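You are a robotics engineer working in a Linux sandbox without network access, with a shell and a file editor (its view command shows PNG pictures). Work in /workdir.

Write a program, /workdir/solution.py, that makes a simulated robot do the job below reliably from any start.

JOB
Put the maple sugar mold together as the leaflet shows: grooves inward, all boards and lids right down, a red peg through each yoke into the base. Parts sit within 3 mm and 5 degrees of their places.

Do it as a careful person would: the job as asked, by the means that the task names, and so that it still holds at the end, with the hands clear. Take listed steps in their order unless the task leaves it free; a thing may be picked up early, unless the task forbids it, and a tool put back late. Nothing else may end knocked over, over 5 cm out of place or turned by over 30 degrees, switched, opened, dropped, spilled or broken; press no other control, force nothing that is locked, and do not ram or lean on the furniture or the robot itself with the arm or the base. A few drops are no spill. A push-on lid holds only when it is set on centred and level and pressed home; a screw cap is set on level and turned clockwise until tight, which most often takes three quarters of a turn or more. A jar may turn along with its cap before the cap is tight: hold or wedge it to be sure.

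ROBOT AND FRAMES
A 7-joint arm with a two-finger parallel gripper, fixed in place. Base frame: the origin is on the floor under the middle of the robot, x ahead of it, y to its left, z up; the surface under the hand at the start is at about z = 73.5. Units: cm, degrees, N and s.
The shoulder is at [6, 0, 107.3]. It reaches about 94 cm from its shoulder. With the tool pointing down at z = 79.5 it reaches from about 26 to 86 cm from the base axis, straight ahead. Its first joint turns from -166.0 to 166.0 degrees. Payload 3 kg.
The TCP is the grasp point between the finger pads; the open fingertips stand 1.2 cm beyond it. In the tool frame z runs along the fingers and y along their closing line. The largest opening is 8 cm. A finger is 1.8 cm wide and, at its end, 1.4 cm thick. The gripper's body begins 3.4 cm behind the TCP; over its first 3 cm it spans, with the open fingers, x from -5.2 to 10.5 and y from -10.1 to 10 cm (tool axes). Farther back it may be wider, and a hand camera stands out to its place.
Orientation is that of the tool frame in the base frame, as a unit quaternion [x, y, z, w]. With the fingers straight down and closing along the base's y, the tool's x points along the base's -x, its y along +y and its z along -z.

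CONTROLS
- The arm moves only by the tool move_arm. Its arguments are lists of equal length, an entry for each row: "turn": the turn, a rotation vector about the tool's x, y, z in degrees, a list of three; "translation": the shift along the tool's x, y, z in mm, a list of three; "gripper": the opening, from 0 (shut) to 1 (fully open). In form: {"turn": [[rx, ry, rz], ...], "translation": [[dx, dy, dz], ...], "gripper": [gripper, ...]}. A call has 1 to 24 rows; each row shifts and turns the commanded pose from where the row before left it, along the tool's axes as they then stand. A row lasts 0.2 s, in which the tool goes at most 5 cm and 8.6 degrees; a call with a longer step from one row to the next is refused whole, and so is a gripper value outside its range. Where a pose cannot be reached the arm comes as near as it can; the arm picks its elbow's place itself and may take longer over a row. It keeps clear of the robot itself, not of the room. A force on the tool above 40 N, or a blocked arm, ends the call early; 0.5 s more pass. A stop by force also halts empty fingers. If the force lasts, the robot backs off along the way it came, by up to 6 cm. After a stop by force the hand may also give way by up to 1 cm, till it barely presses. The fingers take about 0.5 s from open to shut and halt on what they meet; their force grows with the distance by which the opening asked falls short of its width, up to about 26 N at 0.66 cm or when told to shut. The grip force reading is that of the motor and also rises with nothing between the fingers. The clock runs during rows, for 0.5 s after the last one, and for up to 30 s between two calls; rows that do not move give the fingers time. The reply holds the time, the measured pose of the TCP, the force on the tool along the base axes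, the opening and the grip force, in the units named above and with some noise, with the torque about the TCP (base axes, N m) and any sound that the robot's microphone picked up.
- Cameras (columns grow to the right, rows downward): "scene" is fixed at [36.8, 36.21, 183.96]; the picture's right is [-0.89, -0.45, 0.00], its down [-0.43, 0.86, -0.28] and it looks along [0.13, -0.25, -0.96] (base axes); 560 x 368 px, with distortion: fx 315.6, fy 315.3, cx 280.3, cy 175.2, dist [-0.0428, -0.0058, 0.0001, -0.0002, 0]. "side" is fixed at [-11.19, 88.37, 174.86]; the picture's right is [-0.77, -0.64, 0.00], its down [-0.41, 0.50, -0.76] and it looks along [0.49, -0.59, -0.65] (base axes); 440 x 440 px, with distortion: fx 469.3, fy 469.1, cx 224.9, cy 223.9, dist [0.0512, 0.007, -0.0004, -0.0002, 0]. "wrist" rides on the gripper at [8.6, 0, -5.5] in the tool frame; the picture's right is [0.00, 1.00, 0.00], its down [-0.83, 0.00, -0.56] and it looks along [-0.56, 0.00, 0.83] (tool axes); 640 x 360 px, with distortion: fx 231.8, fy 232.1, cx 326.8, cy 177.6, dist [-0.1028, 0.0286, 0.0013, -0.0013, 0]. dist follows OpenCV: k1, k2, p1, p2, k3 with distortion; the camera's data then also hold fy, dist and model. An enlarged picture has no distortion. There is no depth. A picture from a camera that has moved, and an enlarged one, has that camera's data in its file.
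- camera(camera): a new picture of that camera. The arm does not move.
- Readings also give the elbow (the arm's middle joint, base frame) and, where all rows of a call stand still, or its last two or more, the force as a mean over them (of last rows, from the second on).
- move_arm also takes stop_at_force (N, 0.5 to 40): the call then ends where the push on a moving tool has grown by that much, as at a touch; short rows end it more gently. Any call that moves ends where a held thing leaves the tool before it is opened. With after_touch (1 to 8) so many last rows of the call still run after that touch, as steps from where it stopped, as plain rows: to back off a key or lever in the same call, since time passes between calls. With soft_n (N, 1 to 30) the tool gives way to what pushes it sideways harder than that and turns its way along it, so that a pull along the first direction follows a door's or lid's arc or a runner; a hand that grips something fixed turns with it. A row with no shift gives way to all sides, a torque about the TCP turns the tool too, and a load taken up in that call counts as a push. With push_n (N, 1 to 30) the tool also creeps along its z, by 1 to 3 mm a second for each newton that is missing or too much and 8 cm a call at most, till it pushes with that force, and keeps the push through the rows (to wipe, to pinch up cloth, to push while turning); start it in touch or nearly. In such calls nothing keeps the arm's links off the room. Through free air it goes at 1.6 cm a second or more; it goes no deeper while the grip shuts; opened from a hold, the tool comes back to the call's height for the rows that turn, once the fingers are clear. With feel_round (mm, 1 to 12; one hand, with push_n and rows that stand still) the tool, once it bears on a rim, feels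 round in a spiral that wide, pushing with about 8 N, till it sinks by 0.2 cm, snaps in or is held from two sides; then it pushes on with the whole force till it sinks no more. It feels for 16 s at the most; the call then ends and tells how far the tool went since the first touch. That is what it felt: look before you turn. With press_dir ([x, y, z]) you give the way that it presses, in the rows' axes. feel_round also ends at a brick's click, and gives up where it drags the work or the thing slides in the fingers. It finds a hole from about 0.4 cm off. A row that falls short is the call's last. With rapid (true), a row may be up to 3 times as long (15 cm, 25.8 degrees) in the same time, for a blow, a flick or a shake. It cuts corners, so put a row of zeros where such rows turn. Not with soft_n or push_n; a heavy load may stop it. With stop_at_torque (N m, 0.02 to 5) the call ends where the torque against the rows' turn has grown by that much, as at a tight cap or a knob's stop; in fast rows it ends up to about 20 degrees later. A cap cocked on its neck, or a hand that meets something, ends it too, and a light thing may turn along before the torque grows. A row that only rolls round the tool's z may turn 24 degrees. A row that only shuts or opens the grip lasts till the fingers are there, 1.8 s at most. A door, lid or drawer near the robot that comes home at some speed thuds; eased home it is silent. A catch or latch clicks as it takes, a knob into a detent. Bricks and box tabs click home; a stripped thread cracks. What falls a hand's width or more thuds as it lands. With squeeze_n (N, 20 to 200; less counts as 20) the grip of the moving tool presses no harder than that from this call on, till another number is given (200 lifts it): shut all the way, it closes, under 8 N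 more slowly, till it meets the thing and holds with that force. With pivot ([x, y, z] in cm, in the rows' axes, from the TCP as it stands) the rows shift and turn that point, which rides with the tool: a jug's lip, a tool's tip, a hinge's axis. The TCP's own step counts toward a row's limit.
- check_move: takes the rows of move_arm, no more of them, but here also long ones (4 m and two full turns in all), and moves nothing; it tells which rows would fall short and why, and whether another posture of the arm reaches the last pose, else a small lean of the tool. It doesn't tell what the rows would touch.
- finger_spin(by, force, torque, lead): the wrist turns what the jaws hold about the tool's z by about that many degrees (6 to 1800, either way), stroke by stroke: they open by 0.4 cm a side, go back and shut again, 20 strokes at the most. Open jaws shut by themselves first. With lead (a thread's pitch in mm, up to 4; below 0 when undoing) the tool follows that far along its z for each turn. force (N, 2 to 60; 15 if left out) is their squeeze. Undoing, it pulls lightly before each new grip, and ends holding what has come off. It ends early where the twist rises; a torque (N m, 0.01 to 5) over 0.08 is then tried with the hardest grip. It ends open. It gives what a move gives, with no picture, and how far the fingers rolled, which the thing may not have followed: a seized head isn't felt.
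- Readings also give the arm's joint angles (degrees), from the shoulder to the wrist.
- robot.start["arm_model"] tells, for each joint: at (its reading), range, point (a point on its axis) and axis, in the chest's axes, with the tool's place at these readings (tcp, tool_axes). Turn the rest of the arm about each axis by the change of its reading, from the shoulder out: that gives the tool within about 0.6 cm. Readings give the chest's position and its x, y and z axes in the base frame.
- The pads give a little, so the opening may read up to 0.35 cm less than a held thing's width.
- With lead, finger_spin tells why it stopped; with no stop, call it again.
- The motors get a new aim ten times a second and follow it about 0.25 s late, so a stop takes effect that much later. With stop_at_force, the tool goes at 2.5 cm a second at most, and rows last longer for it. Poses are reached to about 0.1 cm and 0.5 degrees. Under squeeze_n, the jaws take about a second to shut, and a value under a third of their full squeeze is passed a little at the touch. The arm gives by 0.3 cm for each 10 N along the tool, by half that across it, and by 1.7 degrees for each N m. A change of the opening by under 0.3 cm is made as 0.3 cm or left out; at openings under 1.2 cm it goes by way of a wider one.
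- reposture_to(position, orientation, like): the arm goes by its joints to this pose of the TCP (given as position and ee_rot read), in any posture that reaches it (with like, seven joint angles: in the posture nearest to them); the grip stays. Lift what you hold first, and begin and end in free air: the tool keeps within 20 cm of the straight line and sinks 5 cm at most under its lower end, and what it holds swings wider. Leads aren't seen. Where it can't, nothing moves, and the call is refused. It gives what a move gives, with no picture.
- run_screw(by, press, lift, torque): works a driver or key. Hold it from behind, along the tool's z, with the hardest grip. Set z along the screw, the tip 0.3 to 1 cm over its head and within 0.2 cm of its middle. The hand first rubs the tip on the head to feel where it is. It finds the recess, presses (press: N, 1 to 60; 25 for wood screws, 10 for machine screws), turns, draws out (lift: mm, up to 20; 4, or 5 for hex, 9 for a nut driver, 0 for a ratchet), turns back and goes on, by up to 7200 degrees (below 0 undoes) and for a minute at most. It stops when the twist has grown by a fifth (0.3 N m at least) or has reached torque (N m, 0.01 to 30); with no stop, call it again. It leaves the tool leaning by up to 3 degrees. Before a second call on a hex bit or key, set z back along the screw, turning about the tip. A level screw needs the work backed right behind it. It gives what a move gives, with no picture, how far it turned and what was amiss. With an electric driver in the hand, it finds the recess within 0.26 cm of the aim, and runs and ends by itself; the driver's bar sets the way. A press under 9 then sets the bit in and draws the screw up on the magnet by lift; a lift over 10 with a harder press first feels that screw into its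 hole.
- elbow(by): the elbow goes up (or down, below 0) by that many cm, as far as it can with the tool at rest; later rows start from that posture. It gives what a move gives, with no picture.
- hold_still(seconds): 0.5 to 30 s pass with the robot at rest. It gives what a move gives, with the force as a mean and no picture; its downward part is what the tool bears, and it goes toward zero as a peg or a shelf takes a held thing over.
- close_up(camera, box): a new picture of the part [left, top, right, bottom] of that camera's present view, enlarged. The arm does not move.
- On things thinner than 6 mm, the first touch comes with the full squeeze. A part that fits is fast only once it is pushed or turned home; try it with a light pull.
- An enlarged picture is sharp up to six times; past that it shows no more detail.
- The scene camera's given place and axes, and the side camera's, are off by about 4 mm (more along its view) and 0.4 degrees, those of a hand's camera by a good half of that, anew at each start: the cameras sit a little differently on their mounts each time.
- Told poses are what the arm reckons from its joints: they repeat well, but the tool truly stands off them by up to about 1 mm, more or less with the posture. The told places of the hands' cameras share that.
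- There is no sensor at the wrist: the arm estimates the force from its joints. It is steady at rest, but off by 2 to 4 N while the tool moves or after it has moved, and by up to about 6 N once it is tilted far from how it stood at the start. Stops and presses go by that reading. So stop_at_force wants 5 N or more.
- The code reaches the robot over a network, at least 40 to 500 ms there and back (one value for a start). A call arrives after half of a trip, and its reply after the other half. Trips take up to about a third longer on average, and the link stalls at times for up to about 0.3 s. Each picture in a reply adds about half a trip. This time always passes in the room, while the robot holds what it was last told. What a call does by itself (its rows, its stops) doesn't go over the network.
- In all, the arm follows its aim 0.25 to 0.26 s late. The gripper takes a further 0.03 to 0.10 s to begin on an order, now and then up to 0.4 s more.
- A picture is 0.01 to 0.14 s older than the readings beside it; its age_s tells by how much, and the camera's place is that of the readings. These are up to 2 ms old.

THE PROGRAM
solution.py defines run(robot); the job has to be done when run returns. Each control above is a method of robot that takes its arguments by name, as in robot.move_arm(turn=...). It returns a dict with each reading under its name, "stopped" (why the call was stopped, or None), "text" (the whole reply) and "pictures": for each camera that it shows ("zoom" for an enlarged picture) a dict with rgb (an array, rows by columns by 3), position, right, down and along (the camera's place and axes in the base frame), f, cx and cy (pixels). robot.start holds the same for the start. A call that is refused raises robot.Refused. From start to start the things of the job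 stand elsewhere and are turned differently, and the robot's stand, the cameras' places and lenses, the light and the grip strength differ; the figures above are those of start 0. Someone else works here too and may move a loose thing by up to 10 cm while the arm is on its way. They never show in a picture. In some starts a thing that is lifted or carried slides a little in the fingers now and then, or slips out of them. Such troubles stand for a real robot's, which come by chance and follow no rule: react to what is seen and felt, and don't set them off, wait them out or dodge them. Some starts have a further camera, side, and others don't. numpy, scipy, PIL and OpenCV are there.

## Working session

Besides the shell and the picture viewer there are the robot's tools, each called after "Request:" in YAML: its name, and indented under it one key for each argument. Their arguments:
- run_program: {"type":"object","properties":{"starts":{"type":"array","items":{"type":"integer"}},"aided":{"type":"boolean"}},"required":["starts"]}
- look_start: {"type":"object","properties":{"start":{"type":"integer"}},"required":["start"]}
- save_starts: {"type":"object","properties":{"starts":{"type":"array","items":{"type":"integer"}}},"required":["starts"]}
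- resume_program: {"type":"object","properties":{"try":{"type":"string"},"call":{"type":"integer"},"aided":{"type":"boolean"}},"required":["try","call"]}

Start 0 reads:
clock: 0.0
position: [42.75, -34.51, 101.88]
ee_rot: [0.0, 1.0, 0.0, 0.0]
wrist_force: [0.0, 0.0, 0.0]
wrist_torque: [0.0, 0.0, 0.0]
grip_width: 8.0
finger_force: 0.0
joint angles: [-40.9, -3.8, -2.3, 131.3, -0.2, 52.6, -43.1]
elbow: [10.41, -4.3, 139.4]
chest position: [0.01, 0.0, 107.3]
chest axes: [[1.0, 0.0, 0.0], [0.0, 1.0, 0.0], [0.0, 0.0, 1.0]]
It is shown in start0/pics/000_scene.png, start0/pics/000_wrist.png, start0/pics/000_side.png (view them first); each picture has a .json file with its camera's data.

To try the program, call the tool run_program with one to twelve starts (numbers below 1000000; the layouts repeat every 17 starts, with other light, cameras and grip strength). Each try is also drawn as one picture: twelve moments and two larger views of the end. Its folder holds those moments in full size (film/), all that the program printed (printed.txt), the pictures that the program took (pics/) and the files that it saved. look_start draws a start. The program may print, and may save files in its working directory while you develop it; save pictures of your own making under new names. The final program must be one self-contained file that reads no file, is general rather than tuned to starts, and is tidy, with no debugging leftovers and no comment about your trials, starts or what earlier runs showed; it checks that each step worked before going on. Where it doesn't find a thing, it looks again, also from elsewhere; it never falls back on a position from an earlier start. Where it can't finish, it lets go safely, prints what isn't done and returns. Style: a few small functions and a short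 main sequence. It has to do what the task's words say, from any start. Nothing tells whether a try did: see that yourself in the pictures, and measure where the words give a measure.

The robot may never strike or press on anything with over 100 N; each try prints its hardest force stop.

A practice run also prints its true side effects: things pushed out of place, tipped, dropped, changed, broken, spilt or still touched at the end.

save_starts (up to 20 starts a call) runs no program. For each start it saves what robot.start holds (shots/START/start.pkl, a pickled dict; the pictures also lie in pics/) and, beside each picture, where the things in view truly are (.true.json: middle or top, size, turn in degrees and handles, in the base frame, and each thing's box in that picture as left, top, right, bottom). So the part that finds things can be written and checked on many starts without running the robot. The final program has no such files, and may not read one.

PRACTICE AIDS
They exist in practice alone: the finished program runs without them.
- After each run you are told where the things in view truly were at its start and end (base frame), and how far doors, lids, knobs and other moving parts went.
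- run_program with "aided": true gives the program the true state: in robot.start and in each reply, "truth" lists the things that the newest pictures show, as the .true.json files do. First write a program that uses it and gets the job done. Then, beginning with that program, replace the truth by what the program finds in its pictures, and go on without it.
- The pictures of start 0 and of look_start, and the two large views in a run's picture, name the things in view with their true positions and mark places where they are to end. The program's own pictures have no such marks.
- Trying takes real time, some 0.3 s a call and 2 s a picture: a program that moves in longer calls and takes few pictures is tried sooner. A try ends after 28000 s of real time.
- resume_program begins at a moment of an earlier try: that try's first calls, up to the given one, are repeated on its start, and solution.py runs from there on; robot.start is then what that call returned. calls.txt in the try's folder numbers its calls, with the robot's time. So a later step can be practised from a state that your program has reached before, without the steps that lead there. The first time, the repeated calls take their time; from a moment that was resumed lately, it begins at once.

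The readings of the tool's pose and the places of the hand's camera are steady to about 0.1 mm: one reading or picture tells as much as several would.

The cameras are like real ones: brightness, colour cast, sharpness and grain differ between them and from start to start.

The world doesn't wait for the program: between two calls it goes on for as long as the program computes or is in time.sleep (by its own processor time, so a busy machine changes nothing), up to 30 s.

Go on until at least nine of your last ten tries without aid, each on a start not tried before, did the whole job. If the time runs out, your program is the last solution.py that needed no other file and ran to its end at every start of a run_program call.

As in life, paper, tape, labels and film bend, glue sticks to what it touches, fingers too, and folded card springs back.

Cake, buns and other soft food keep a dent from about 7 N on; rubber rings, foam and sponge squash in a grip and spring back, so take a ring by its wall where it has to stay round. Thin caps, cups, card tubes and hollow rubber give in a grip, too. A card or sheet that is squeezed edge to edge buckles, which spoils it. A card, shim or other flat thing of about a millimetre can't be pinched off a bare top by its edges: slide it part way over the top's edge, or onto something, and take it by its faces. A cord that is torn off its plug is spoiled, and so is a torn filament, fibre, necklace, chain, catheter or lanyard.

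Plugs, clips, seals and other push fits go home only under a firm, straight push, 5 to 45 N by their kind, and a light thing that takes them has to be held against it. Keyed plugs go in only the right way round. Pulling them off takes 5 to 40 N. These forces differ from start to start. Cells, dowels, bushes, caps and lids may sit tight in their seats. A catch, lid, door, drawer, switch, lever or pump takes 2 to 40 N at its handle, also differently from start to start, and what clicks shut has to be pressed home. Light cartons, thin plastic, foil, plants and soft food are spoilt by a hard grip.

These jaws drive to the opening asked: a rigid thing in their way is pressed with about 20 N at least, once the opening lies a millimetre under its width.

```bash
cd /workdir; ls -laR . | head -50; cat start0/pics/*.json; nproc; free -g; python3 -c "import cv2, scipy, numpy; print(cv2.__version__, scipy.__version__, numpy.__version__)"; pip list 2>/dev/null | head -80
```

```text
.:
total 16
drwxr-xr-x  4 agent agent 4096 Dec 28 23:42 .
drwxr-xr-x 22 root  root  4096 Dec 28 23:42 ..
drwxr-xr-x  2 agent agent 4096 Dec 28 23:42 pics
drwxr-xr-x  3 agent agent 4096 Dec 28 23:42 start0

./pics:
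total 8
drwxr-xr-x 2 agent agent 4096 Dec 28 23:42 .
drwxr-xr-x 4 agent agent 4096 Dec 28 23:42 ..

./start0:
total 12
drwxr-xr-x 3 agent agent 4096 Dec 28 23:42 .
drwxr-xr-x 4 agent agent 4096 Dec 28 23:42 ..
drwxr-xr-x 2 agent agent 4096 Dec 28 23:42 pics

./start0/pics:
total 984
drwxr-xr-x 2 agent agent   4096 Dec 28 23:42 .
drwxr-xr-x 3 agent agent   4096 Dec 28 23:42 ..
-rw-r--r-- 1 agent agent    276 Jan  1  1970 000_scene.json
-rw-r--r-- 1 agent agent 337586 Jan  1  1970 000_scene.png
-rw-r--r-- 1 agent agent    276 Jan  1  1970 000_side.json
-rw-r--r-- 1 agent agent 298426 Jan  1  1970 000_side.png
-rw-r--r-- 1 agent agent    270 Jan  1  1970 000_wrist.json
-rw-r--r-- 1 agent agent 344424 Jan  1  1970 000_wrist.png
{"position": [36.8, 36.21, 183.96], "right": [-0.8948, -0.4465, 0.0], "down": [-0.4281, 0.8579, -0.2843], "along": [0.1269, -0.2544, -0.9587], "f": 315.6, "cx": 280.3, "cy": 175.2, "fy": 315.3, "dist": [-0.0428, -0.0058, 0.0001, -0.0002, 0], "model": "radial", "age_s": 0.046}{"position": [-11.19, 88.37, 174.86], "right": [-0.7668, -0.6419, 0.0], "down": [-0.4145, 0.4952, -0.7635], "along": [0.4901, -0.5855, -0.6458], "f": 469.3, "cx": 224.9, "cy": 223.9, "fy": 469.1, "dist": [0.0512, 0.007, -0.0004, -0.0002, 0], "model": "radial", "age_s": 0.073}{"position": [34.16, -34.53, 107.41], "right": [-0.001, 1.0, 0.0003], "down": [0.827, 0.0007, 0.5622], "along": [0.5622, 0.0008, -0.827], "f": 231.8, "cx": 326.8, "cy": 177.6, "fy": 232.1, "dist": [-0.1028, 0.0286, 0.0013, -0.0013, 0], "model": "radial", "age_s": 0.027}2
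               total        used        free      shared  buff/cache   available
Mem:               3           0           3           0           0           3
Swap:              0           0           0
4.12.0 1.16.1 2.3.5
```

View /workdir/start0/pics/000_scene.png

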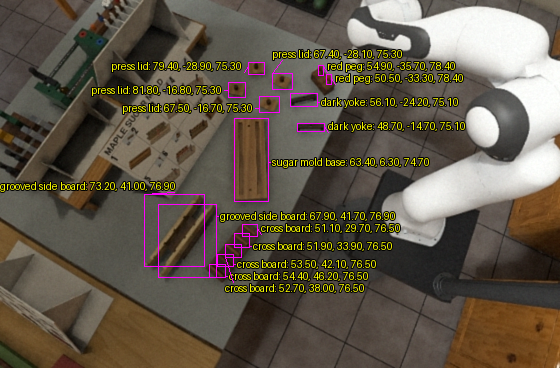

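View /workdir/start0/pics/000_wrist.png

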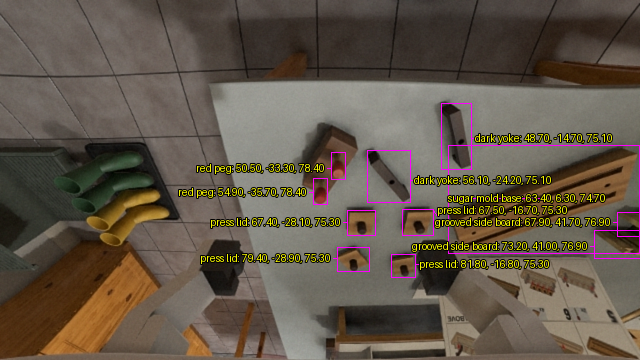

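View /workdir/start0/pics/000_side.png

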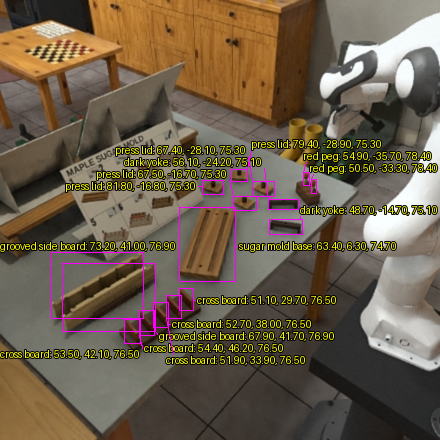

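Request:
save_starts:
  starts: [0,1,2,3,4,5,6,7,8,9,10,11,12,13,14,15,16]

```text
shots/0: start.pkl, pics/000_scene.true.json, pics/000_wrist.true.json, pics/000_side.true.json
shots/1: start.pkl, pics/000_scene.true.json, pics/000_wrist.true.json, pics/000_side.true.json
shots/2: start.pkl, pics/000_scene.true.json, pics/000_wrist.true.json, pics/000_side.true.json
shots/3: start.pkl, pics/000_scene.true.json, pics/000_wrist.true.json, pics/000_side.true.json
shots/4: start.pkl, pics/000_scene.true.json, pics/000_wrist.true.json, pics/000_side.true.json
shots/5: start.pkl, pics/000_scene.true.json, pics/000_wrist.true.json, pics/000_side.true.json
shots/6: start.pkl, pics/000_scene.true.json, pics/000_wrist.true.json, pics/000_side.true.json
shots/7: start.pkl, pics/000_scene.true.json, pics/000_wrist.true.json, pics/000_side.true.json
shots/8: start.pkl, pics/000_scene.true.json, pics/000_wrist.true.json, pics/000_side.true.json
shots/9: start.pkl, pics/000_scene.true.json, pics/000_wrist.true.json, pics/000_side.true.json
shots/10: start.pkl, pics/000_scene.true.json, pics/000_wrist.true.json, pics/000_side.true.json
shots/11: start.pkl, pics/000_scene.true.json, pics/000_wrist.true.json, pics/000_side.true.json
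shots/12: start.pkl, pics/000_scene.true.json, pics/000_wrist.true.json, pics/000_side.true.json
shots/13: start.pkl, pics/000_scene.true.json, pics/000_wrist.true.json, pics/000_side.true.json
shots/14: start.pkl, pics/000_scene.true.json, pics/000_wrist.true.json, pics/000_side.true.json
shots/15: start.pkl, pics/000_scene.true.json, pics/000_wrist.true.json, pics/000_side.true.json
shots/16: start.pkl, pics/000_scene.true.json, pics/000_wrist.true.json, pics/000_side.true.json
```

```bash
cd /workdir; ls -R shots | head -40; cat shots/0/pics/*scene.true.json; python3 -c "
import pickle
d=pickle.load(open('shots/0/start.pkl','rb'))
for k,v in d.items():
    if k=='pictures':
        for c,p in v.items(): print(c,{a:(b.shape if hasattr(b,'shape') else b) for a,b in p.items()})
    else: print(k,v)
"
```

```text
shots:
0
1
10
11
12
13
14
15
16
2
3
4
5
6
7
8
9

shots/0:
pics
start.pkl

shots/0/pics:
000_scene.json
000_scene.png
000_scene.true.json
000_side.json
000_side.png
000_side.true.json
000_wrist.json
000_wrist.png
000_wrist.true.json

shots/1:
pics
start.pkl

shots/1/pics:
000_scene.json
{"time_s": 0.0, "things": [{"name": "sugar mold base", "centre": [63.4, 6.3, 74.7], "size": [31.2, 11.6, 2.4], "yaw": 119.0, "tilt": 0, "foot_top_z": [73.5, 75.9], "box": [234, 118, 268, 201]}, {"name": "grooved side board", "centre": [73.2, 41.0, 76.9], "size": [28.0, 1.3, 5.6], "yaw": -97.0, "tilt": 0, "foot_top_z": [74.1, 79.7], "box": [144, 194, 204, 266]}, {"name": "grooved side board", "centre": [67.9, 41.7, 76.9], "size": [28.0, 1.3, 5.6], "yaw": 83.0, "tilt": 0, "foot_top_z": [74.1, 79.7], "box": [158, 204, 216, 277]}, {"name": "cross board", "centre": [54.4, 46.2, 76.5], "size": [0.8, 5.6, 4.8], "yaw": -101.0, "tilt": 0, "foot_top_z": [74.1, 78.9], "box": [209, 264, 225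, 277]}, {"name": "cross board", "centre": [53.5, 42.1, 76.5], "size": [0.8, 5.6, 4.8], "yaw": -101.0, "tilt": 0, "foot_top_z": [74.1, 78.9], "box": [217, 254, 233, 266]}, {"name": "cross board", "centre": [52.7, 38.0, 76.5], "size": [0.8, 5.6, 4.8], "yaw": -101.0, "tilt": 0, "foot_top_z": [74.1, 78.9], "box": [225, 244, 241, 257]}, {"name": "cross board", "centre": [51.9, 33.9, 76.5], "size": [0.8, 5.6, 4.8], "yaw": -101.0, "tilt": 0, "foot_top_z": [74.1, 78.9], "box": [234, 233, 249, 247]}, {"name": "cross board", "centre": [51.1, 29.7, 76.5], "size": [0.8, 5.6, 4.8], "yaw": -101.0, "tilt": 0, "foot_top_z": [74.1, 78.9], "box": [242, 224, 257, 236]}, {"name": "dark yoke", "centre": [48.7, -14.7, 75.1], "size": [1.6, 10.0, 3.2], "yaw": -63.0, "tilt": 0, "foot_top_z": [73.5, 76.7], "box": [297, 123, 324, 131]}, {"name": "red peg", "centre": [50.5, -33.3, 78.4], "size": [1.8, 1.8, 8.6], "yaw": -119.0, "tilt": 0, "foot_top_z": [74.1, 82.7], "box": [326, 74, 331, 84]}, {"name": "dark yoke", "centre": [56.1, -24.2, 75.1], "size": [1.6, 10.0, 3.2], "yaw": -49.0, "tilt": 0, "foot_top_z": [73.5, 76.7], "box": [290, 93, 317, 106]}, {"name": "red peg", "centre": [54.9, -35.7, 78.4], "size": [1.8, 1.8, 8.6], "yaw": -119.0, "tilt": 0, "foot_top_z": [74.1, 82.7], "box": [318, 65, 323, 75]}, {"name": "press lid", "centre": [67.5, -16.7, 75.3], "size": [5.0, 6.2, 3.6], "yaw": -88.0, "tilt": 0, "foot_top_z": [73.5, 77.1], "box": [259, 96, 279, 112]}, {"name": "press lid", "centre": [67.4, -28.1, 75.3], "size": [5.0, 6.2, 3.6], "yaw": -91.0, "tilt": 0, "foot_top_z": [73.5, 77.1], "box": [272, 73, 292, 89]}, {"name": "press lid", "centre": [81.8, -16.8, 75.3], "size": [5.0, 6.2, 3.6], "yaw": -75.0, "tilt": 0, "foot_top_z": [73.5, 77.1], "box": [228, 82, 245, 97]}, {"name": "press lid", "centre":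 [79.4, -28.9, 75.3], "size": [5.0, 6.2, 3.6], "yaw": -57.0, "tilt": 0, "foot_top_z": [73.5, 77.1], "box": [248, 62, 264, 74]}]}stopped None
text clock: 0.0
position: [42.75, -34.51, 101.88]
ee_rot: [0.0, 1.0, 0.0, 0.0]
wrist_force: [0.0, 0.0, 0.0]
wrist_torque: [0.0, 0.0, 0.0]
grip_width: 8.0
finger_force: 0.0
joint angles: [-40.9, -3.8, -2.3, 131.3, -0.2, 52.6, -43.1]
elbow: [10.41, -4.3, 139.4]
chest position: [0.01, 0.0, 107.3]
chest axes: [[1.0, 0.0, 0.0], [0.0, 1.0, 0.0], [0.0, 0.0, 1.0]]
clock 0.0
position [42.75, -34.51, 101.88]
ee_rot [0.0, 1.0, 0.0, 0.0]
wrist_force [0.0, 0.0, 0.0]
wrist_torque [0.0, 0.0, 0.0]
grip_width 8.0
finger_force 0.0
joint angles [-40.9, -3.8, -2.3, 131.3, -0.2, 52.6, -43.1]
elbow [10.41, -4.3, 139.4]
chest position [0.01, 0.0, 107.3]
chest axes [[1.0, 0.0, 0.0], [0.0, 1.0, 0.0], [0.0, 0.0, 1.0]]
scene {'position': (3,), 'right': (3,), 'down': (3,), 'along': (3,), 'f': 315.6, 'cx': 280.3, 'cy': 175.2, 'fy': 315.3, 'dist': (5,), 'model': 'radial', 'age_s': 0.046, 'rgb': (368, 560, 3)}
wrist {'position': (3,), 'right': (3,), 'down': (3,), 'along': (3,), 'f': 231.8, 'cx': 326.8, 'cy': 177.6, 'fy': 232.1, 'dist': (5,), 'model': 'radial', 'age_s': 0.027, 'rgb': (360, 640, 3)}
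side {'position': (3,), 'right': (3,), 'down': (3,), 'along': (3,), 'f': 469.3, 'cx': 224.9, 'cy': 223.9, 'fy': 469.1, 'dist': (5,), 'model': 'radial', 'age_s': 0.073, 'rgb': (440, 440, 3)}
arm_model {'at': [-40.94, -3.83, -2.26, 131.27, -0.22, 52.6, -43.09], 'range': [[-164.0, 164.0], [-99.0, 99.0], [-164.0, 164.0], [6.0, 174.0], [-164.0, 164.0], [-33.0, 179.0], [-209.0, 119.0]], 'point': [[6.0, 0.0, 0.0], [6.0, 0.0, 0.0], [4.41, 1.38, 31.53], [10.41, -4.25, 32.08], [36.32, -28.52, 15.28], [36.32, -28.52, 15.28], [42.74, -34.53, 4.58]], 'axis': [[0.0, 0.0, 1.0], [0.6553, 0.7554, 0.0], [-0.0504, 0.0437, 0.9978], [0.6845, 0.729, 0.0026], [0.5799, -0.5423, -0.6079], [0.6828, 0.7306, -0.0004], [-0.0007, 0.0002, -1.0]], 'slides': [False, False, False, False, False, False, False], 'tcp': [42.74, -34.53, -5.42], 'tool_axes': [[-1.0, -0.0005, 0.0007], [-0.0004, 1.0, 0.0002], [-0.0007, 0.0002, -1.0]]}
```

```bash
cd /workdir; mkdir -p tmp; python3 -c "
import cv2, numpy as np
ims=[cv2.imread(f'shots/{i}/pics/000_scene.png') for i in range(17)]
print([i.shape for i in ims])
for k in range(3):
    s=[cv2.resize(i,(560,368)) for i in ims[k*6:k*6+6]]
    while len(s)<6: s.append(s[0]*0)
    cv2.imwrite(f'tmp/sc{k}.png',np.vstack([np.hstack(s[:3]),np.hstack(s[3:])]))
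"
python3 -c "
import json
for s in range(17):
    print(s, json.load(open(f'shots/{s}/pics/000_scene.json')))
    for t in json.load(open(f'shots/{s}/pics/000_scene.true.json'))['things']:
        print('  ',t['name'],t['centre'],t['size'],t['yaw'])
" > tmp/all.txt; head -75 tmp/all.txt
```

```text
[(368, 560, 3), (368, 560, 3), (368, 560, 3), (368, 560, 3), (368, 560, 3), (368, 560, 3), (368, 560, 3), (368, 560, 3), (368, 560, 3), (368, 560, 3), (368, 560, 3), (368, 560, 3), (368, 560, 3), (368, 560, 3), (368, 560, 3), (368, 560, 3), (368, 560, 3)]
0 {'position': [36.8, 36.21, 183.96], 'right': [-0.8948, -0.4465, 0.0], 'down': [-0.4281, 0.8579, -0.2843], 'along': [0.1269, -0.2544, -0.9587], 'f': 315.6, 'cx': 280.3, 'cy': 175.2, 'fy': 315.3, 'dist': [-0.0428, -0.0058, 0.0001, -0.0002, 0], 'model': 'radial', 'age_s': 0.046}
   sugar mold base [63.4, 6.3, 74.7] [31.2, 11.6, 2.4] 119.0
   grooved side board [73.2, 41.0, 76.9] [28.0, 1.3, 5.6] -97.0
   grooved side board [67.9, 41.7, 76.9] [28.0, 1.3, 5.6] 83.0
   cross board [54.4, 46.2, 76.5] [0.8, 5.6, 4.8] -101.0
   cross board [53.5, 42.1, 76.5] [0.8, 5.6, 4.8] -101.0
   cross board [52.7, 38.0, 76.5] [0.8, 5.6, 4.8] -101.0
   cross board [51.9, 33.9, 76.5] [0.8, 5.6, 4.8] -101.0
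   cross board [51.1, 29.7, 76.5] [0.8, 5.6, 4.8] -101.0
   dark yoke [48.7, -14.7, 75.1] [1.6, 10.0, 3.2] -63.0
   red peg [50.5, -33.3, 78.4] [1.8, 1.8, 8.6] -119.0
   dark yoke [56.1, -24.2, 75.1] [1.6, 10.0, 3.2] -49.0
   red peg [54.9, -35.7, 78.4] [1.8, 1.8, 8.6] -119.0
   press lid [67.5, -16.7, 75.3] [5.0, 6.2, 3.6] -88.0
   press lid [67.4, -28.1, 75.3] [5.0, 6.2, 3.6] -91.0
   press lid [81.8, -16.8, 75.3] [5.0, 6.2, 3.6] -75.0
   press lid [79.4, -28.9, 75.3] [5.0, 6.2, 3.6] -57.0
1 {'position': [61.2, 23.46, 185.47], 'right': [-0.816, 0.5781, 0.0], 'down': [0.5714, 0.8065, -0.152], 'along': [-0.0879, -0.124, -0.9884], 'f': 299.5, 'cx': 280.3, 'cy': 175.2, 'fy': 299.2, 'dist': [-0.0428, -0.0058, 0.0001, -0.0002, 0], 'model': 'radial', 'age_s': 0.089}
   sugar mold base [60.7, 9.2, 74.7] [31.2, 11.6, 2.4] 22.0
   grooved side board [75.6, 39.9, 76.9] [28.0, 1.3, 5.6] -78.0
   grooved side board [70.3, 38.7, 76.9] [28.0, 1.3, 5.6] 102.0
   cross board [58.3, 41.2, 76.5] [0.8, 5.6, 4.8] -83.0
   cross board [58.8, 37.1, 76.5] [0.8, 5.6, 4.8] -83.0
   cross board [59.2, 32.9, 76.5] [0.8, 5.6, 4.8] -83.0
   cross board [59.7, 28.7, 76.5] [0.8, 5.6, 4.8] -83.0
   cross board [60.2, 24.5, 76.5] [0.8, 5.6, 4.8] -83.0
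   dark yoke [55.3, -6.7, 75.1] [1.6, 10.0, 3.2] -117.0
   red peg [53.8, -26.9, 78.4] [1.8, 1.8, 8.6] -68.0
   dark yoke [49.3, -18.9, 75.1] [1.6, 10.0, 3.2] -85.0
   red peg [58.5, -25.0, 78.4] [1.8, 1.8, 8.6] -68.0
   press lid [68.1, -13.3, 75.3] [5.0, 6.2, 3.6] -82.0
   press lid [68.2, -22.0, 75.3] [5.0, 6.2, 3.6] -90.0
   press lid [76.7, -9.2, 75.3] [5.0, 6.2, 3.6] -101.0
   press lid [79.5, -22.2, 75.3] [5.0, 6.2, 3.6] -53.0
2 {'position': [20.63, 18.82, 185.88], 'right': [0.0119, -0.9999, 0.0], 'down': [-0.9441, -0.0112, -0.3296], 'along': [0.3296, 0.0039, -0.9441], 'f': 490.5, 'cx': 280.3, 'cy': 175.2, 'fy': 489.9, 'dist': [-0.0428, -0.0058, 0.0001, -0.0002, 0], 'model': 'radial', 'age_s': 0.021}
   sugar mold base [62.2, 18.8, 74.7] [31.2, 11.6, 2.4] -159.0
   grooved side board [74.4, 55.3, 76.9] [28.0, 1.3, 5.6] -69.0
   grooved side board [69.3, 53.4, 76.9] [28.0, 1.3, 5.6] 111.0
   cross board [51.6, 52.1, 76.5] [0.8, 5.6, 4.8] -90.0
   cross board [51.6, 47.9, 76.5] [0.8, 5.6, 4.8] -90.0
   cross board [51.6, 43.7, 76.5] [0.8, 5.6, 4.8] -90.0
   cross board [51.6, 39.5, 76.5] [0.8, 5.6, 4.8] -90.0
   cross board [51.6, 35.3, 76.5] [0.8, 5.6, 4.8] -90.0
   dark yoke [49.3, -5.3, 75.1] [1.6, 10.0, 3.2] -77.0
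   red peg [52.2, -24.3, 78.4] [1.8, 1.8, 8.6] -60.0
   dark yoke [49.6, -12.9, 75.1] [1.6, 10.0, 3.2] -119.0
   red peg [56.5, -21.7, 78.4] [1.8, 1.8, 8.6] -60.0
   press lid [69.1, 0.6, 75.3] [5.0, 6.2, 3.6] -91.0
   press lid [67.7, -7.7, 75.3] [5.0, 6.2, 3.6] -115.0
   press lid [79.5, -8.5, 75.3] [5.0, 6.2, 3.6] -81.0
   press lid [74.4, -18.1, 75.3] [5.0, 6.2, 3.6] 81.0
3 {'position': [35.89, -8.3, 185.6], 'right': [-0.8652, -0.5014, 0.0], 'down': [-0.488, 0.842, -0.2298], 'along': [0.1152, -0.1988, -0.9732], 'f': 462.1, 'cx': 280.3, 'cy': 175.2, 'fy': 461.5, 'dist': [-0.0428, -0.0058, 0.0001, -0.0002, 0], 'model': 'radial', 'age_s': 0.042}
   sugar mold base [53.9, -26.1, 74.7] [31.2, 11.6, 2.4] 126.0
   grooved side board [84.5, -16.2, 76.9] [28.0, 1.3, 5.6] -137.0
   grooved side board [80.7, -12.3, 76.9] [28.0, 1.3, 5.6] 43.0
   cross board [69.3, 5.3, 76.5] [0.8, 5.6, 4.8] -142.0
   cross board [65.9, 2.7, 76.5] [0.8, 5.6, 4.8] -142.0
   cross board [62.6, 0.1, 76.5] [0.8, 5.6, 4.8] -142.0
   cross board [59.3, -2.5, 76.5] [0.8, 5.6, 4.8] -142.0
   cross board [56.0, -5.1, 76.5] [0.8, 5.6, 4.8] -142.0
   dark yoke [29.3, -27.8, 75.1] [1.6, 10.0, 3.2] 128.0
   red peg [20.4, -44.9, 78.4] [1.8, 1.8, 8.6] -116.0
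   dark yoke [25.0, -37.0, 75.1] [1.6, 10.0, 3.2] -146.0
   red peg [24.9, -47.0, 78.4] [1.8, 1.8, 8.6] -116.0
   press lid [38.8, -37.1, 75.3] [5.0, 6.2, 3.6] -161.0
   press lid [38.4, -51.6, 75.3] [5.0, 6.2, 3.6] -130.0
   press lid [47.9, -49.8, 75.3] [5.0, 6.2, 3.6] -153.0
   press lid [50.1, -60.7, 75.3] [5.0, 6.2, 3.6] 0.0
4 {'position': [14.83, 6.19, 221.07], 'right': [0.4107, -0.9118, 0.0], 'down': [-0.8863, -0.3992, -0.2346], 'along': [0.2139, 0.0963, -0.9721], 'f': 490.5, 'cx': 280.3, 'cy': 175.2, 'fy': 489.9, 'dist': [-0.0428, -0.0058, 0.0001, -0.0002, 0], 'model': 'radial', 'age_s': 0.059}
   sugar mold base [56.1, 22.1, 74.7] [31.2, 11.6, 2.4] 32.0
   grooved side board [70.5, 56.6, 76.9] [28.0, 1.3, 5.6] -78.0
   grooved side board [65.2, 55.5, 76.9] [28.0, 1.3, 5.6] 102.0
   cross board [54.8, 59.1, 76.5] [0.8, 5.6, 4.8] -97.0
   cross board [54.3, 54.9, 76.5] [0.8, 5.6, 4.8] -97.0
   cross board [53.8, 50.7, 76.5] [0.8, 5.6, 4.8] -97.0
```

View /workdir/tmp/sc0.png

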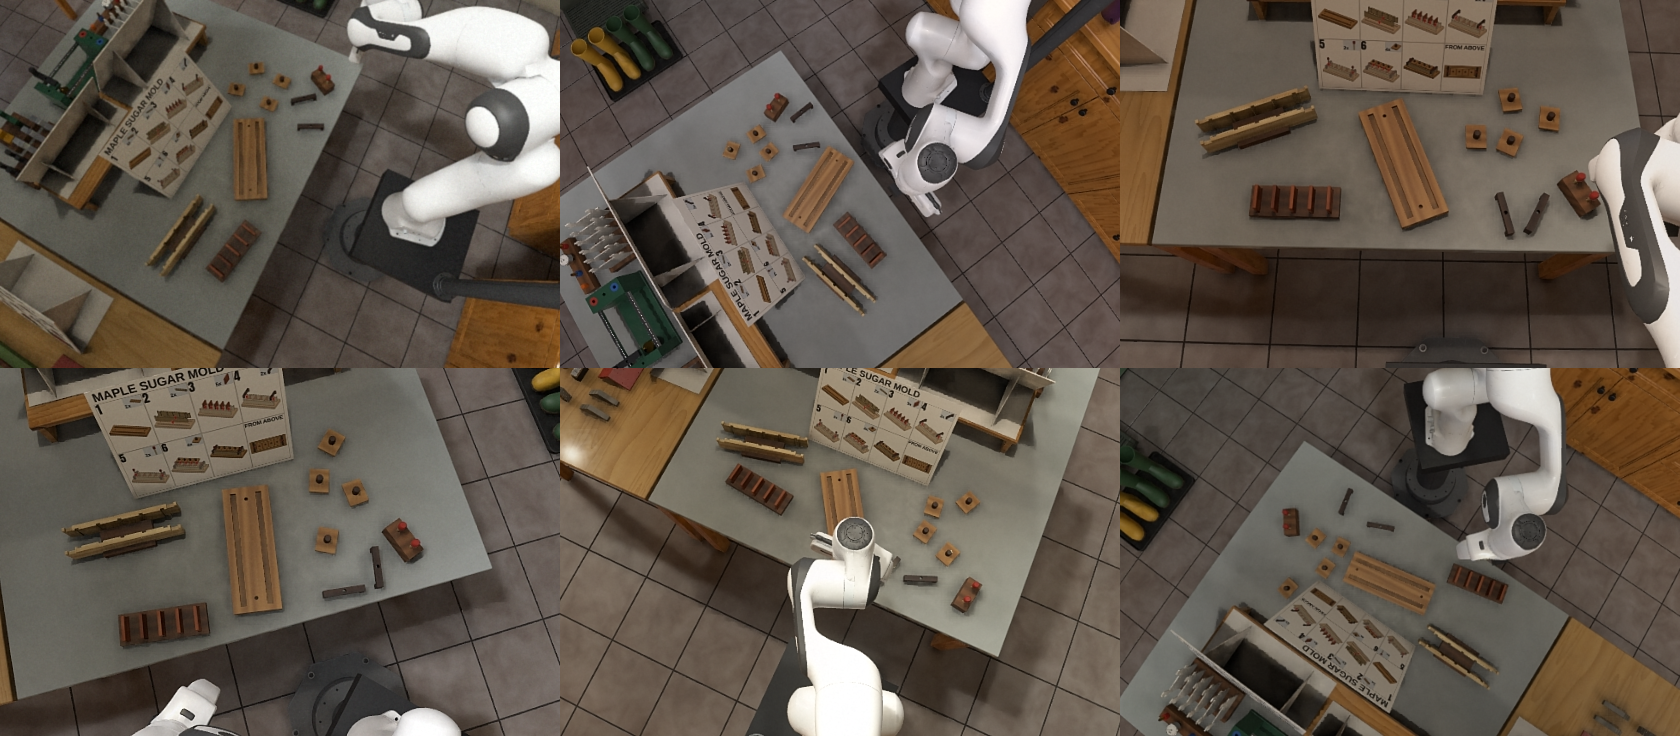

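View /workdir/tmp/sc1.png

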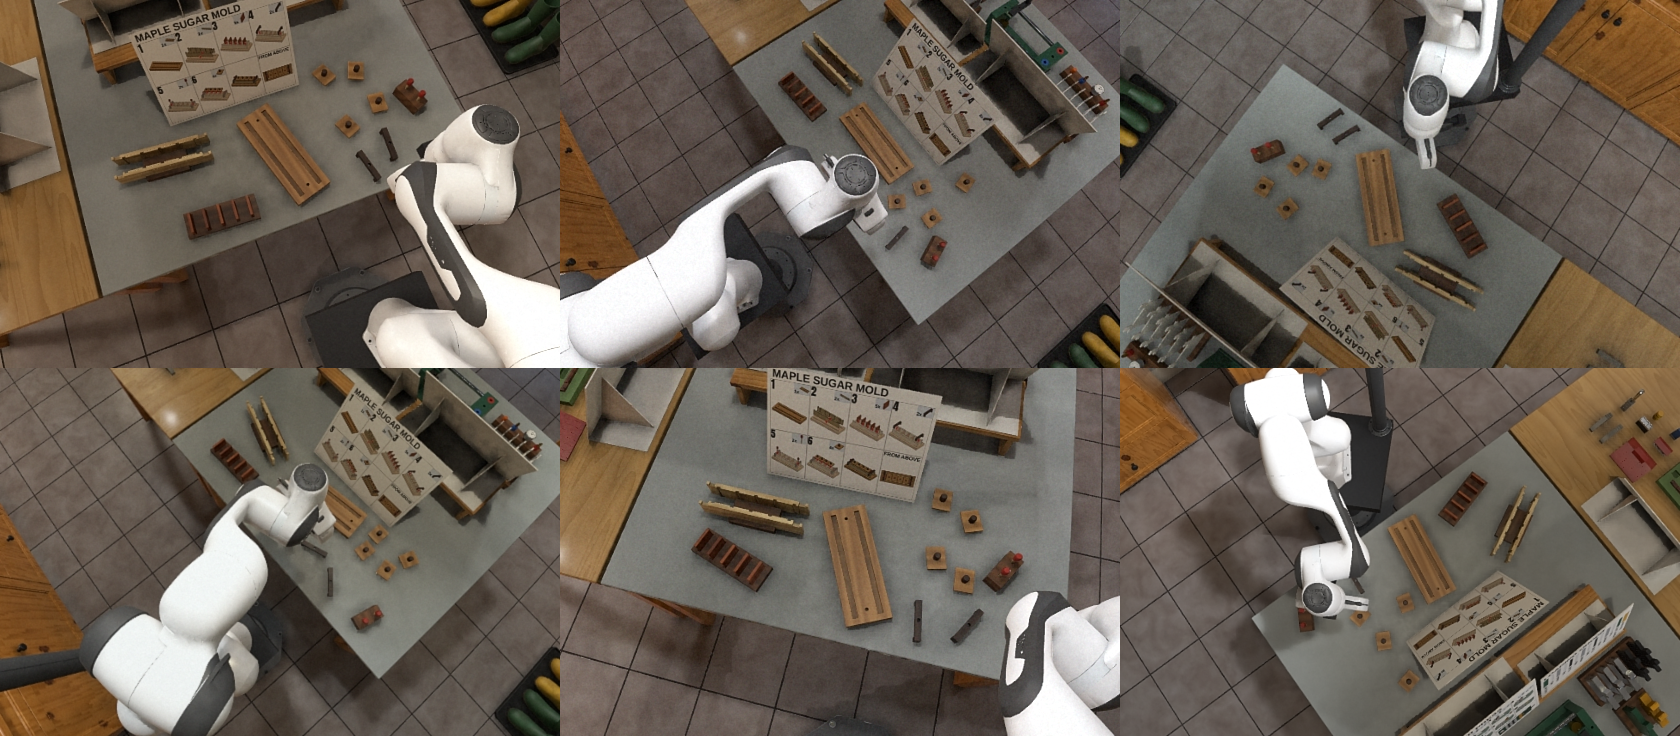

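View /workdir/tmp/sc2.png

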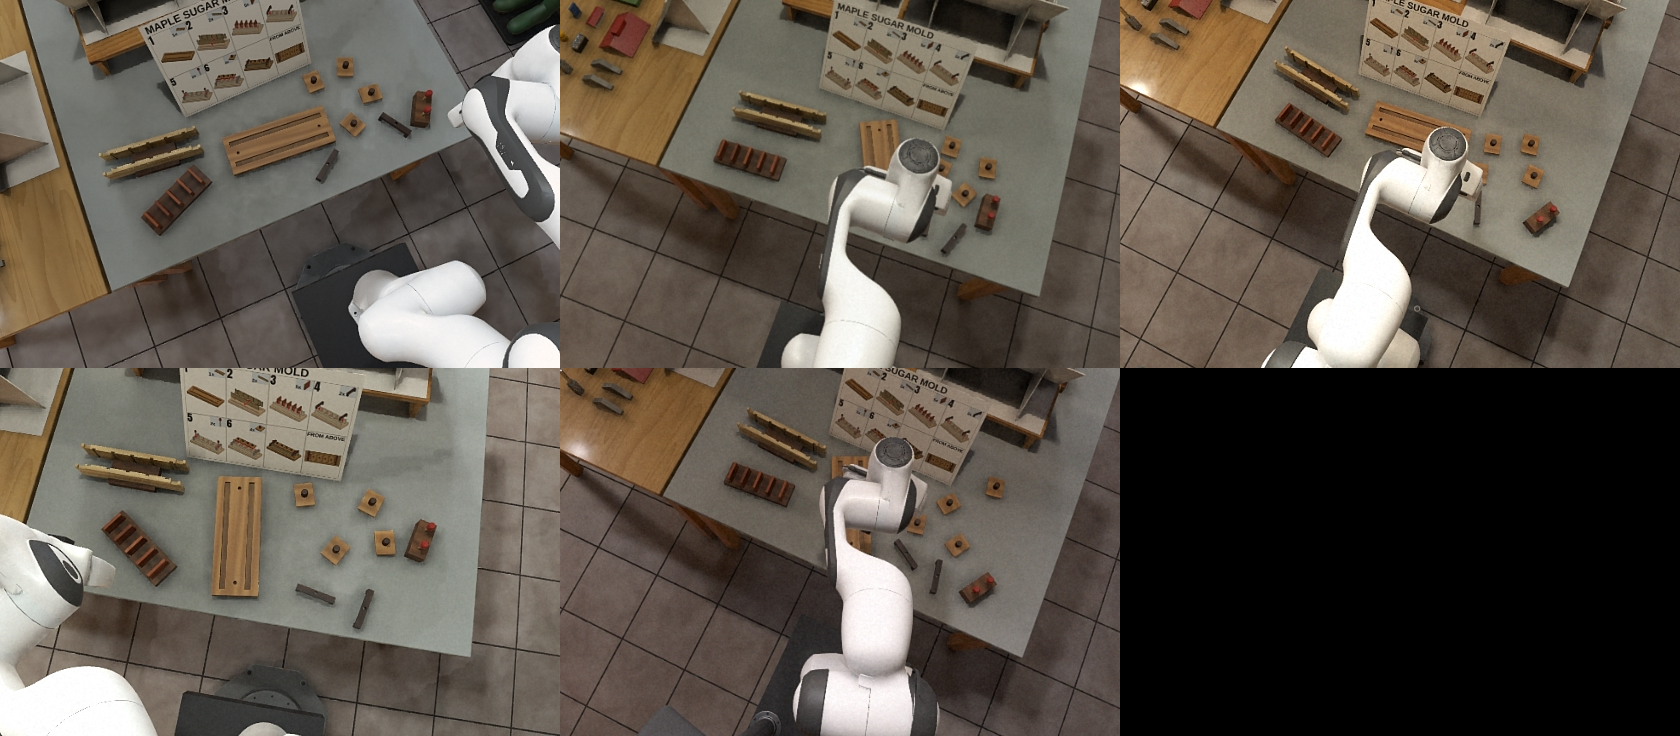

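```bash
cd /workdir; python3 -c "
import json,pickle,numpy as np,collections
for s in range(17):
    d=pickle.load(open(f'shots/{s}/start.pkl','rb'))
    print(s,d['position'],d['ee_rot'],d['joint angles'],d['chest position'],list(d['pictures']), d['pictures']['wrist']['f'],d['arm_model']['point'][0])
    T={}
    for c in ['scene','side','wrist']:
        try:
            for t in json.load(open(f'shots/{s}/pics/000_{c}.true.json'))['things']:
                T[(t['name'],tuple(t['centre']))]=t
        except FileNotFoundError: pass
    g=collections.defaultdict(list)
    for t in T.values(): g[t['name']].append(t)
    print('    ',{k[:7]:(len(v),v[0]['size'],v[0]['foot_top_z'][0],round(max(np.hypot(*t['centre'][:2]) for t in v)),round(min(np.hypot(*t['centre'][:2]) for t in v))) for k,v in g.items()})
"
```

```text
0 [42.75, -34.51, 101.88] [0.0, 1.0, 0.0, 0.0] [-40.9, -3.8, -2.3, 131.3, -0.2, 52.6, -43.1] [0.01, 0.0, 107.3] ['scene', 'wrist', 'side'] 231.8 [6.0, 0.0, 0.0]
     {'sugar m': (1, [31.2, 11.6, 2.4], 73.5, 64, 64), 'grooved': (2, [28.0, 1.3, 5.6], 74.1, 84, 80), 'cross b': (5, [0.8, 5.6, 4.8], 74.1, 71, 59), 'dark yo': (2, [1.6, 10.0, 3.2], 73.5, 61, 51), 'red peg': (2, [1.8, 1.8, 8.6], 74.1, 65, 60), 'press l': (4, [5.0, 6.2, 3.6], 73.5, 84, 70)}
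1 [41.55, 25.0, 106.04] [-0.001, 1.0, -0.001, 0.0] [33.3, -18.7, 1.8, 140.4, 0.6, 58.4, 34.6] [-0.02, 0.0, 107.29] ['scene', 'wrist', 'side'] 231.8 [6.0, 0.0, 0.0]
     {'sugar m': (1, [31.2, 11.6, 2.4], 73.5, 61, 61), 'grooved': (2, [28.0, 1.3, 5.6], 74.1, 85, 80), 'cross b': (5, [0.8, 5.6, 4.8], 74.1, 71, 65), 'dark yo': (2, [1.6, 10.0, 3.2], 73.5, 56, 53), 'red peg': (2, [1.8, 1.8, 8.6], 74.1, 64, 60), 'press l': (4, [5.0, 6.2, 3.6], 73.5, 83, 69)}
2 [46.58, -21.0, 108.49] [0.0, 1.0, 0.0, 0.0] [5.3, -18.8, -30.5, 133.9, -10.6, 62.9, -18.9] [-0.01, 0.0, 107.29] ['scene', 'wrist', 'side'] 231.8 [6.0, 0.0, 0.0]
     {'sugar m': (1, [31.2, 11.6, 2.4], 73.5, 65, 65), 'grooved': (2, [28.0, 1.3, 5.6], 74.1, 93, 87), 'cross b': (5, [0.8, 5.6, 4.8], 74.1, 73, 63), 'dark yo': (2, [1.6, 10.0, 3.2], 73.5, 51, 50), 'red peg': (2, [1.8, 1.8, 8.6], 74.1, 61, 58), 'press l': (4, [5.0, 6.2, 3.6], 73.5, 80, 68)}
3 [42.99, 12.01, 101.29] [-0.001, 1.0, -0.001, 0.0] [16.2, -23.5, 1.8, 152.2, 0.8, 51.3, 17.3] [0.01, -0.0, 107.3] ['scene', 'wrist', 'side'] 231.8 [6.0, 0.0, 0.0]
     {'sugar m': (1, [31.2, 11.6, 2.4], 73.5, 60, 60), 'grooved': (2, [28.0, 1.3, 5.6], 74.1, 86, 82), 'cross b': (5, [0.8, 5.6, 4.8], 74.1, 70, 56), 'dark yo': (2, [1.6, 10.0, 3.2], 73.5, 45, 40), 'red peg': (2, [1.8, 1.8, 8.6], 74.1, 53, 49), 'press l': (4, [5.0, 6.2, 3.6], 73.5, 79, 54)}
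4 [38.34, 13.05, 102.74] [0.0, 1.0, 0.0, 0.0] [21.2, -33.0, 0.7, 157.3, 0.5, 55.7, 21.6] [-0.0, -0.0, 107.29] ['scene', 'wrist', 'side'] 231.8 [6.0, 0.0, 0.0]
     {'sugar m': (1, [31.2, 11.6, 2.4], 73.5, 60, 60), 'grooved': (2, [28.0, 1.3, 5.6], 74.1, 90, 86), 'cross b': (5, [0.8, 5.6, 4.8], 74.1, 81, 68), 'dark yo': (2, [1.6, 10.0, 3.2], 73.5, 48, 46), 'red peg': (2, [1.8, 1.8, 8.6], 74.1, 56, 51), 'press l': (4, [5.0, 6.2, 3.6], 73.5, 78, 60)}
5 [51.55, -2.73, 100.59] [0.0, 1.0, 0.0, 0.0] [0.9, -10.7, -4.3, 141.1, -1.1, 49.6, -2.7] [0.01, 0.0, 107.29] ['scene', 'wrist', 'side'] 231.8 [6.0, 0.0, 0.0]
     {'sugar m': (1, [31.2, 11.6, 2.4], 73.5, 65, 65), 'grooved': (2, [28.0, 1.3, 5.6], 74.1, 88, 84), 'cross b': (5, [0.8, 5.6, 4.8], 74.1, 67, 58), 'dark yo': (2, [1.6, 10.0, 3.2], 73.5, 49, 48), 'red peg': (2, [1.8, 1.8, 8.6], 74.1, 71, 68), 'press l': (4, [5.0, 6.2, 3.6], 73.5, 86, 62)}
6 [36.95, -12.32, 104.47] [0.0, 1.0, 0.0, 0.0] [-20.6, -37.7, -1.0, 157.9, -0.8, 59.9, -21.1] [0.0, -0.01, 107.29] ['scene', 'wrist', 'side'] 231.8 [6.0, 0.0, 0.0]
     {'sugar m': (1, [31.2, 11.6, 2.4], 73.5, 63, 63), 'grooved': (2, [28.0, 1.3, 5.6], 74.1, 87, 82), 'cross b': (5, [0.8, 5.6, 4.8], 74.1, 66, 56), 'dark yo': (2, [1.6, 10.0, 3.2], 73.5, 57, 50), 'red peg': (2, [1.8, 1.8, 8.6], 74.1, 74, 71), 'press l': (4, [5.0, 6.2, 3.6], 73.5, 83, 64)}
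7 [49.02, -2.09, 108.4] [0.0, 1.0, 0.0, 0.0] [-1.3, -20.9, -1.4, 138.7, -0.6, 62.2, -2.3] [0.01, 0.0, 107.29] ['scene', 'wrist', 'side'] 231.8 [6.0, 0.0, 0.0]
     {'sugar m': (1, [31.2, 11.6, 2.4], 73.5, 74, 74), 'grooved': (2, [28.0, 1.3, 5.6], 74.1, 94, 89), 'cross b': (5, [0.8, 5.6, 4.8], 74.1, 80, 72), 'dark yo': (2, [1.6, 10.0, 3.2], 73.5, 61, 57), 'red peg': (2, [1.8, 1.8, 8.6], 74.1, 74, 70), 'press l': (4, [5.0, 6.2, 3.6], 73.5, 92, 66)}
8 [20.79, 37.1, 101.61] [0.0, 1.0, 0.0, 0.0] [67.0, -21.8, 1.3, 150.2, 0.7, 51.6, 67.8] [-0.02, 0.01, 107.3] ['scene', 'wrist', 'side'] 231.8 [6.0, 0.0, 0.0]
     {'sugar m': (1, [31.2, 11.6, 2.4], 73.5, 61, 61), 'grooved': (2, [28.0, 1.3, 5.6], 74.1, 85, 80), 'cross b': (5, [0.8, 5.6, 4.8], 74.1, 72, 57), 'dark yo': (2, [1.6, 10.0, 3.2], 73.5, 52, 51), 'red peg': (2, [1.8, 1.8, 8.6], 74.1, 78, 73), 'press l': (4, [5.0, 6.2, 3.6], 73.5, 84, 65)}
9 [46.9, 12.35, 98.25] [0.003, 1.0, 0.001, 0.0] [16.4, -13.3, 0.3, 147.8, 0.2, 45.5, 16.9] [0.02, -0.01, 107.31] ['scene', 'wrist', 'side'] 231.8 [6.0, 0.0, 0.0]
     {'sugar m': (1, [31.2, 11.6, 2.4], 73.5, 67, 67), 'grooved': (2, [28.0, 1.3, 5.6], 74.1, 87, 84), 'cross b': (5, [0.8, 5.6, 4.8], 74.1, 77, 66), 'dark yo': (2, [1.6, 10.0, 3.2], 73.5, 49, 46), 'red peg': (2, [1.8, 1.8, 8.6], 74.1, 55, 50), 'press l': (4, [5.0, 6.2, 3.6], 73.5, 75, 63)}
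10 [46.8, -28.4, 97.92] [0.0, 1.0, 0.0, 0.0] [-32.3, -1.5, -2.5, 135.1, -0.1, 46.4, -34.8] [0.01, -0.0, 107.3] ['scene', 'wrist', 'side'] 231.8 [6.0, 0.0, 0.0]
     {'sugar m': (1, [31.2, 11.6, 2.4], 73.5, 63, 63), 'grooved': (2, [28.0, 1.3, 5.6], 74.1, 84, 79), 'cross b': (5, [0.8, 5.6, 4.8], 74.1, 78, 64), 'dark yo': (2, [1.6, 10.0, 3.2], 73.5, 54, 50), 'red peg': (2, [1.8, 1.8, 8.6], 74.1, 74, 69), 'press l': (4, [5.0, 6.2, 3.6], 73.5, 85, 65)}
11 [51.86, 15.17, 100.97] [0.0, 1.0, 0.0, -0.001] [18.0, -6.5, 0.4, 135.8, 0.1, 50.8, 18.3] [-0.03, 0.01, 107.3] ['scene', 'wrist', 'side'] 231.8 [6.0, 0.0, 0.0]
     {'sugar m': (1, [31.2, 11.6, 2.4], 73.5, 51, 51), 'grooved': (2, [28.0, 1.3, 5.6], 74.1, 76, 70), 'cross b': (5, [0.8, 5.6, 4.8], 74.1, 56, 50), 'dark yo': (2, [1.6, 10.0, 3.2], 73.5, 49, 47), 'red peg': (2, [1.8, 1.8, 8.6], 74.1, 62, 57), 'press l': (4, [5.0, 6.2, 3.6], 73.5, 86, 60)}
12 [36.77, -31.65, 106.07] [0.0, 1.0, 0.0, 0.0] [4.9, -26.2, -47.3, 138.4, -21.6, 61.8, -28.7] [0.01, 0.01, 107.28] ['scene', 'wrist', 'side'] 231.8 [6.0, 0.0, 0.0]
     {'sugar m': (1, [31.2, 11.6, 2.4], 73.5, 58, 58), 'grooved': (2, [28.0, 1.3, 5.6], 74.1, 82, 78), 'cross b': (5, [0.8, 5.6, 4.8], 74.1, 69, 65), 'dark yo': (2, [1.6, 10.0, 3.2], 73.5, 54, 45), 'red peg': (2, [1.8, 1.8, 8.6], 74.1, 63, 58), 'press l': (4, [5.0, 6.2, 3.6], 73.5, 74, 55)}
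13 [45.02, -0.17, 108.49] [0.0, 1.0, -0.001, 0.0] [-0.3, -28.4, 0.1, 145.0, 0.0, 63.4, -0.3] [0.02, -0.01, 107.31] ['scene', 'wrist', 'side'] 231.8 [6.0, 0.0, 0.0]
     {'sugar m': (1, [31.2, 11.6, 2.4], 73.5, 63, 63), 'grooved': (2, [28.0, 1.3, 5.6], 74.1, 82, 78), 'cross b': (5, [0.8, 5.6, 4.8], 74.1, 75, 64), 'dark yo': (2, [1.6, 10.0, 3.2], 73.5, 53, 52), 'red peg': (2, [1.8, 1.8, 8.6], 74.1, 67, 63), 'press l': (4, [5.0, 6.2, 3.6], 73.5, 77, 66)}
14 [45.15, -0.18, 106.94] [0.0, 1.0, 0.0, 0.001] [-0.3, -27.4, 0.1, 146.5, 0.1, 60.8, -0.3] [0.0, -0.0, 107.3] ['scene', 'wrist', 'side'] 231.8 [6.0, 0.0, 0.0]
     {'sugar m': (1, [31.2, 11.6, 2.4], 73.5, 67, 67), 'grooved': (2, [28.0, 1.3, 5.6], 74.1, 86, 82), 'cross b': (5, [0.8, 5.6, 4.8], 74.1, 76, 63), 'dark yo': (2, [1.6, 10.0, 3.2], 73.5, 53, 50), 'red peg': (2, [1.8, 1.8, 8.6], 74.1, 67, 62), 'press l': (4, [5.0, 6.2, 3.6], 73.5, 80, 63)}
15 [37.97, 41.14, 104.73] [0.0, 1.0, 0.0, 0.0] [51.7, -3.1, 0.4, 125.9, 0.0, 57.2, 52.1] [0.01, -0.01, 107.3] ['scene', 'wrist', 'side'] 231.8 [6.0, 0.0, 0.0]
     {'sugar m': (1, [31.2, 11.6, 2.4], 73.5, 59, 59), 'grooved': (2, [28.0, 1.3, 5.6], 74.1, 86, 81), 'cross b': (5, [0.8, 5.6, 4.8], 74.1, 72, 56), 'dark yo': (2, [1.6, 10.0, 3.2], 73.5, 47, 46), 'red peg': (2, [1.8, 1.8, 8.6], 74.1, 72, 68), 'press l': (4, [5.0, 6.2, 3.6], 73.5, 73, 58)}
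16 [46.91, 12.4, 105.26] [0.0, 1.0, 0.0, 0.0] [16.5, -19.5, 0.3, 142.4, 0.1, 57.2, 16.8] [-0.01, -0.0, 107.3] ['scene', 'wrist', 'side'] 231.8 [6.0, 0.0, 0.0]
     {'sugar m': (1, [31.2, 11.6, 2.4], 73.5, 57, 57), 'grooved': (2, [28.0, 1.3, 5.6], 74.1, 82, 78), 'cross b': (5, [0.8, 5.6, 4.8], 74.1, 75, 63), 'dark yo': (2, [1.6, 10.0, 3.2], 73.5, 45, 44), 'red peg': (2, [1.8, 1.8, 8.6], 74.1, 52, 47), 'press l': (4, [5.0, 6.2, 3.6], 73.5, 78, 55)}
```

```bash
cd /workdir; cat > tmp/common.py <<'EOF'
import numpy as np, cv2, pickle
from scipy.spatial.transform import Rotation as Rot
def pose(r): return np.array(r['position'],float), Rot.from_quat(r['ee_rot']).as_matrix()
def down(yaw, lean=0):
    R=Rot.from_euler('z',yaw,degrees=True).as_matrix()@np.diag([-1.,1,-1])
    return R@Rot.from_euler('y',lean,degrees=True).as_matrix()
def go(robot,r,p,R,g=1.0):
    p0,R0=pose(r)
    rv=Rot.from_matrix(R0.T@R).as_rotvec()
    n=int(max(1,np.ceil(np.linalg.norm(p-p0)/4.),np.ceil(np.degrees(np.linalg.norm(rv))/8)))
    T=[];U=[]
    for i in range(n):
        Ri=R0@Rot.from_rotvec(rv*i/n).as_matrix()
        T.append(list(Ri.T@(p-p0)/n*10));U.append(list(np.degrees(rv)/n))
    for i in range(0,n,24):
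        r=robot.move_arm(turn=U[i:i+24],translation=T[i:i+24],gripper=[g]*len(T[i:i+24]))
    return r
EOF
cat tmp/common.py > solution.py; cat >> solution.py <<'EOF'
import time
def run(robot):
    r=robot.start
    print(r['truth'])
    r=go(robot,r,np.array([66,8,100.]),down(0,-10))
    print(r['text']); print({k:v for k,v in r.items() if k not in('text','pictures','truth')}, list(r['pictures']))
    r2=robot.camera(camera='wrist'); print(r2['text'])
    r=go(robot,r,np.array([70,8,112.]),down(0,-10))
    r2=robot.camera(camera='wrist'); print(r2['text'])
    r2=robot.close_up(camera='wrist',box=[200,100,440,300]); print(r2['text']); print({a:(b.shape if a=='rgb' else b) for a,b in r2['pictures']['zoom'].items()})
    r2=robot.close_up(camera='side',box=[50,130,190,270]); print(r2['text']); print({a:(b.shape if a=='rgb' else b) for a,b in r2['pictures']['zoom'].items()})
    r2=robot.close_up(camera='scene',box=[90,50,240,200]); print(r2['text'])
    r2=robot.check_move(turn=[[0,0,0]],translation=[[-300,0,0]],gripper=[1]); print(r2)
    r2=robot.hold_still(seconds=0.5); print(r2['text'])
EOF
```

```text
(no output)
```

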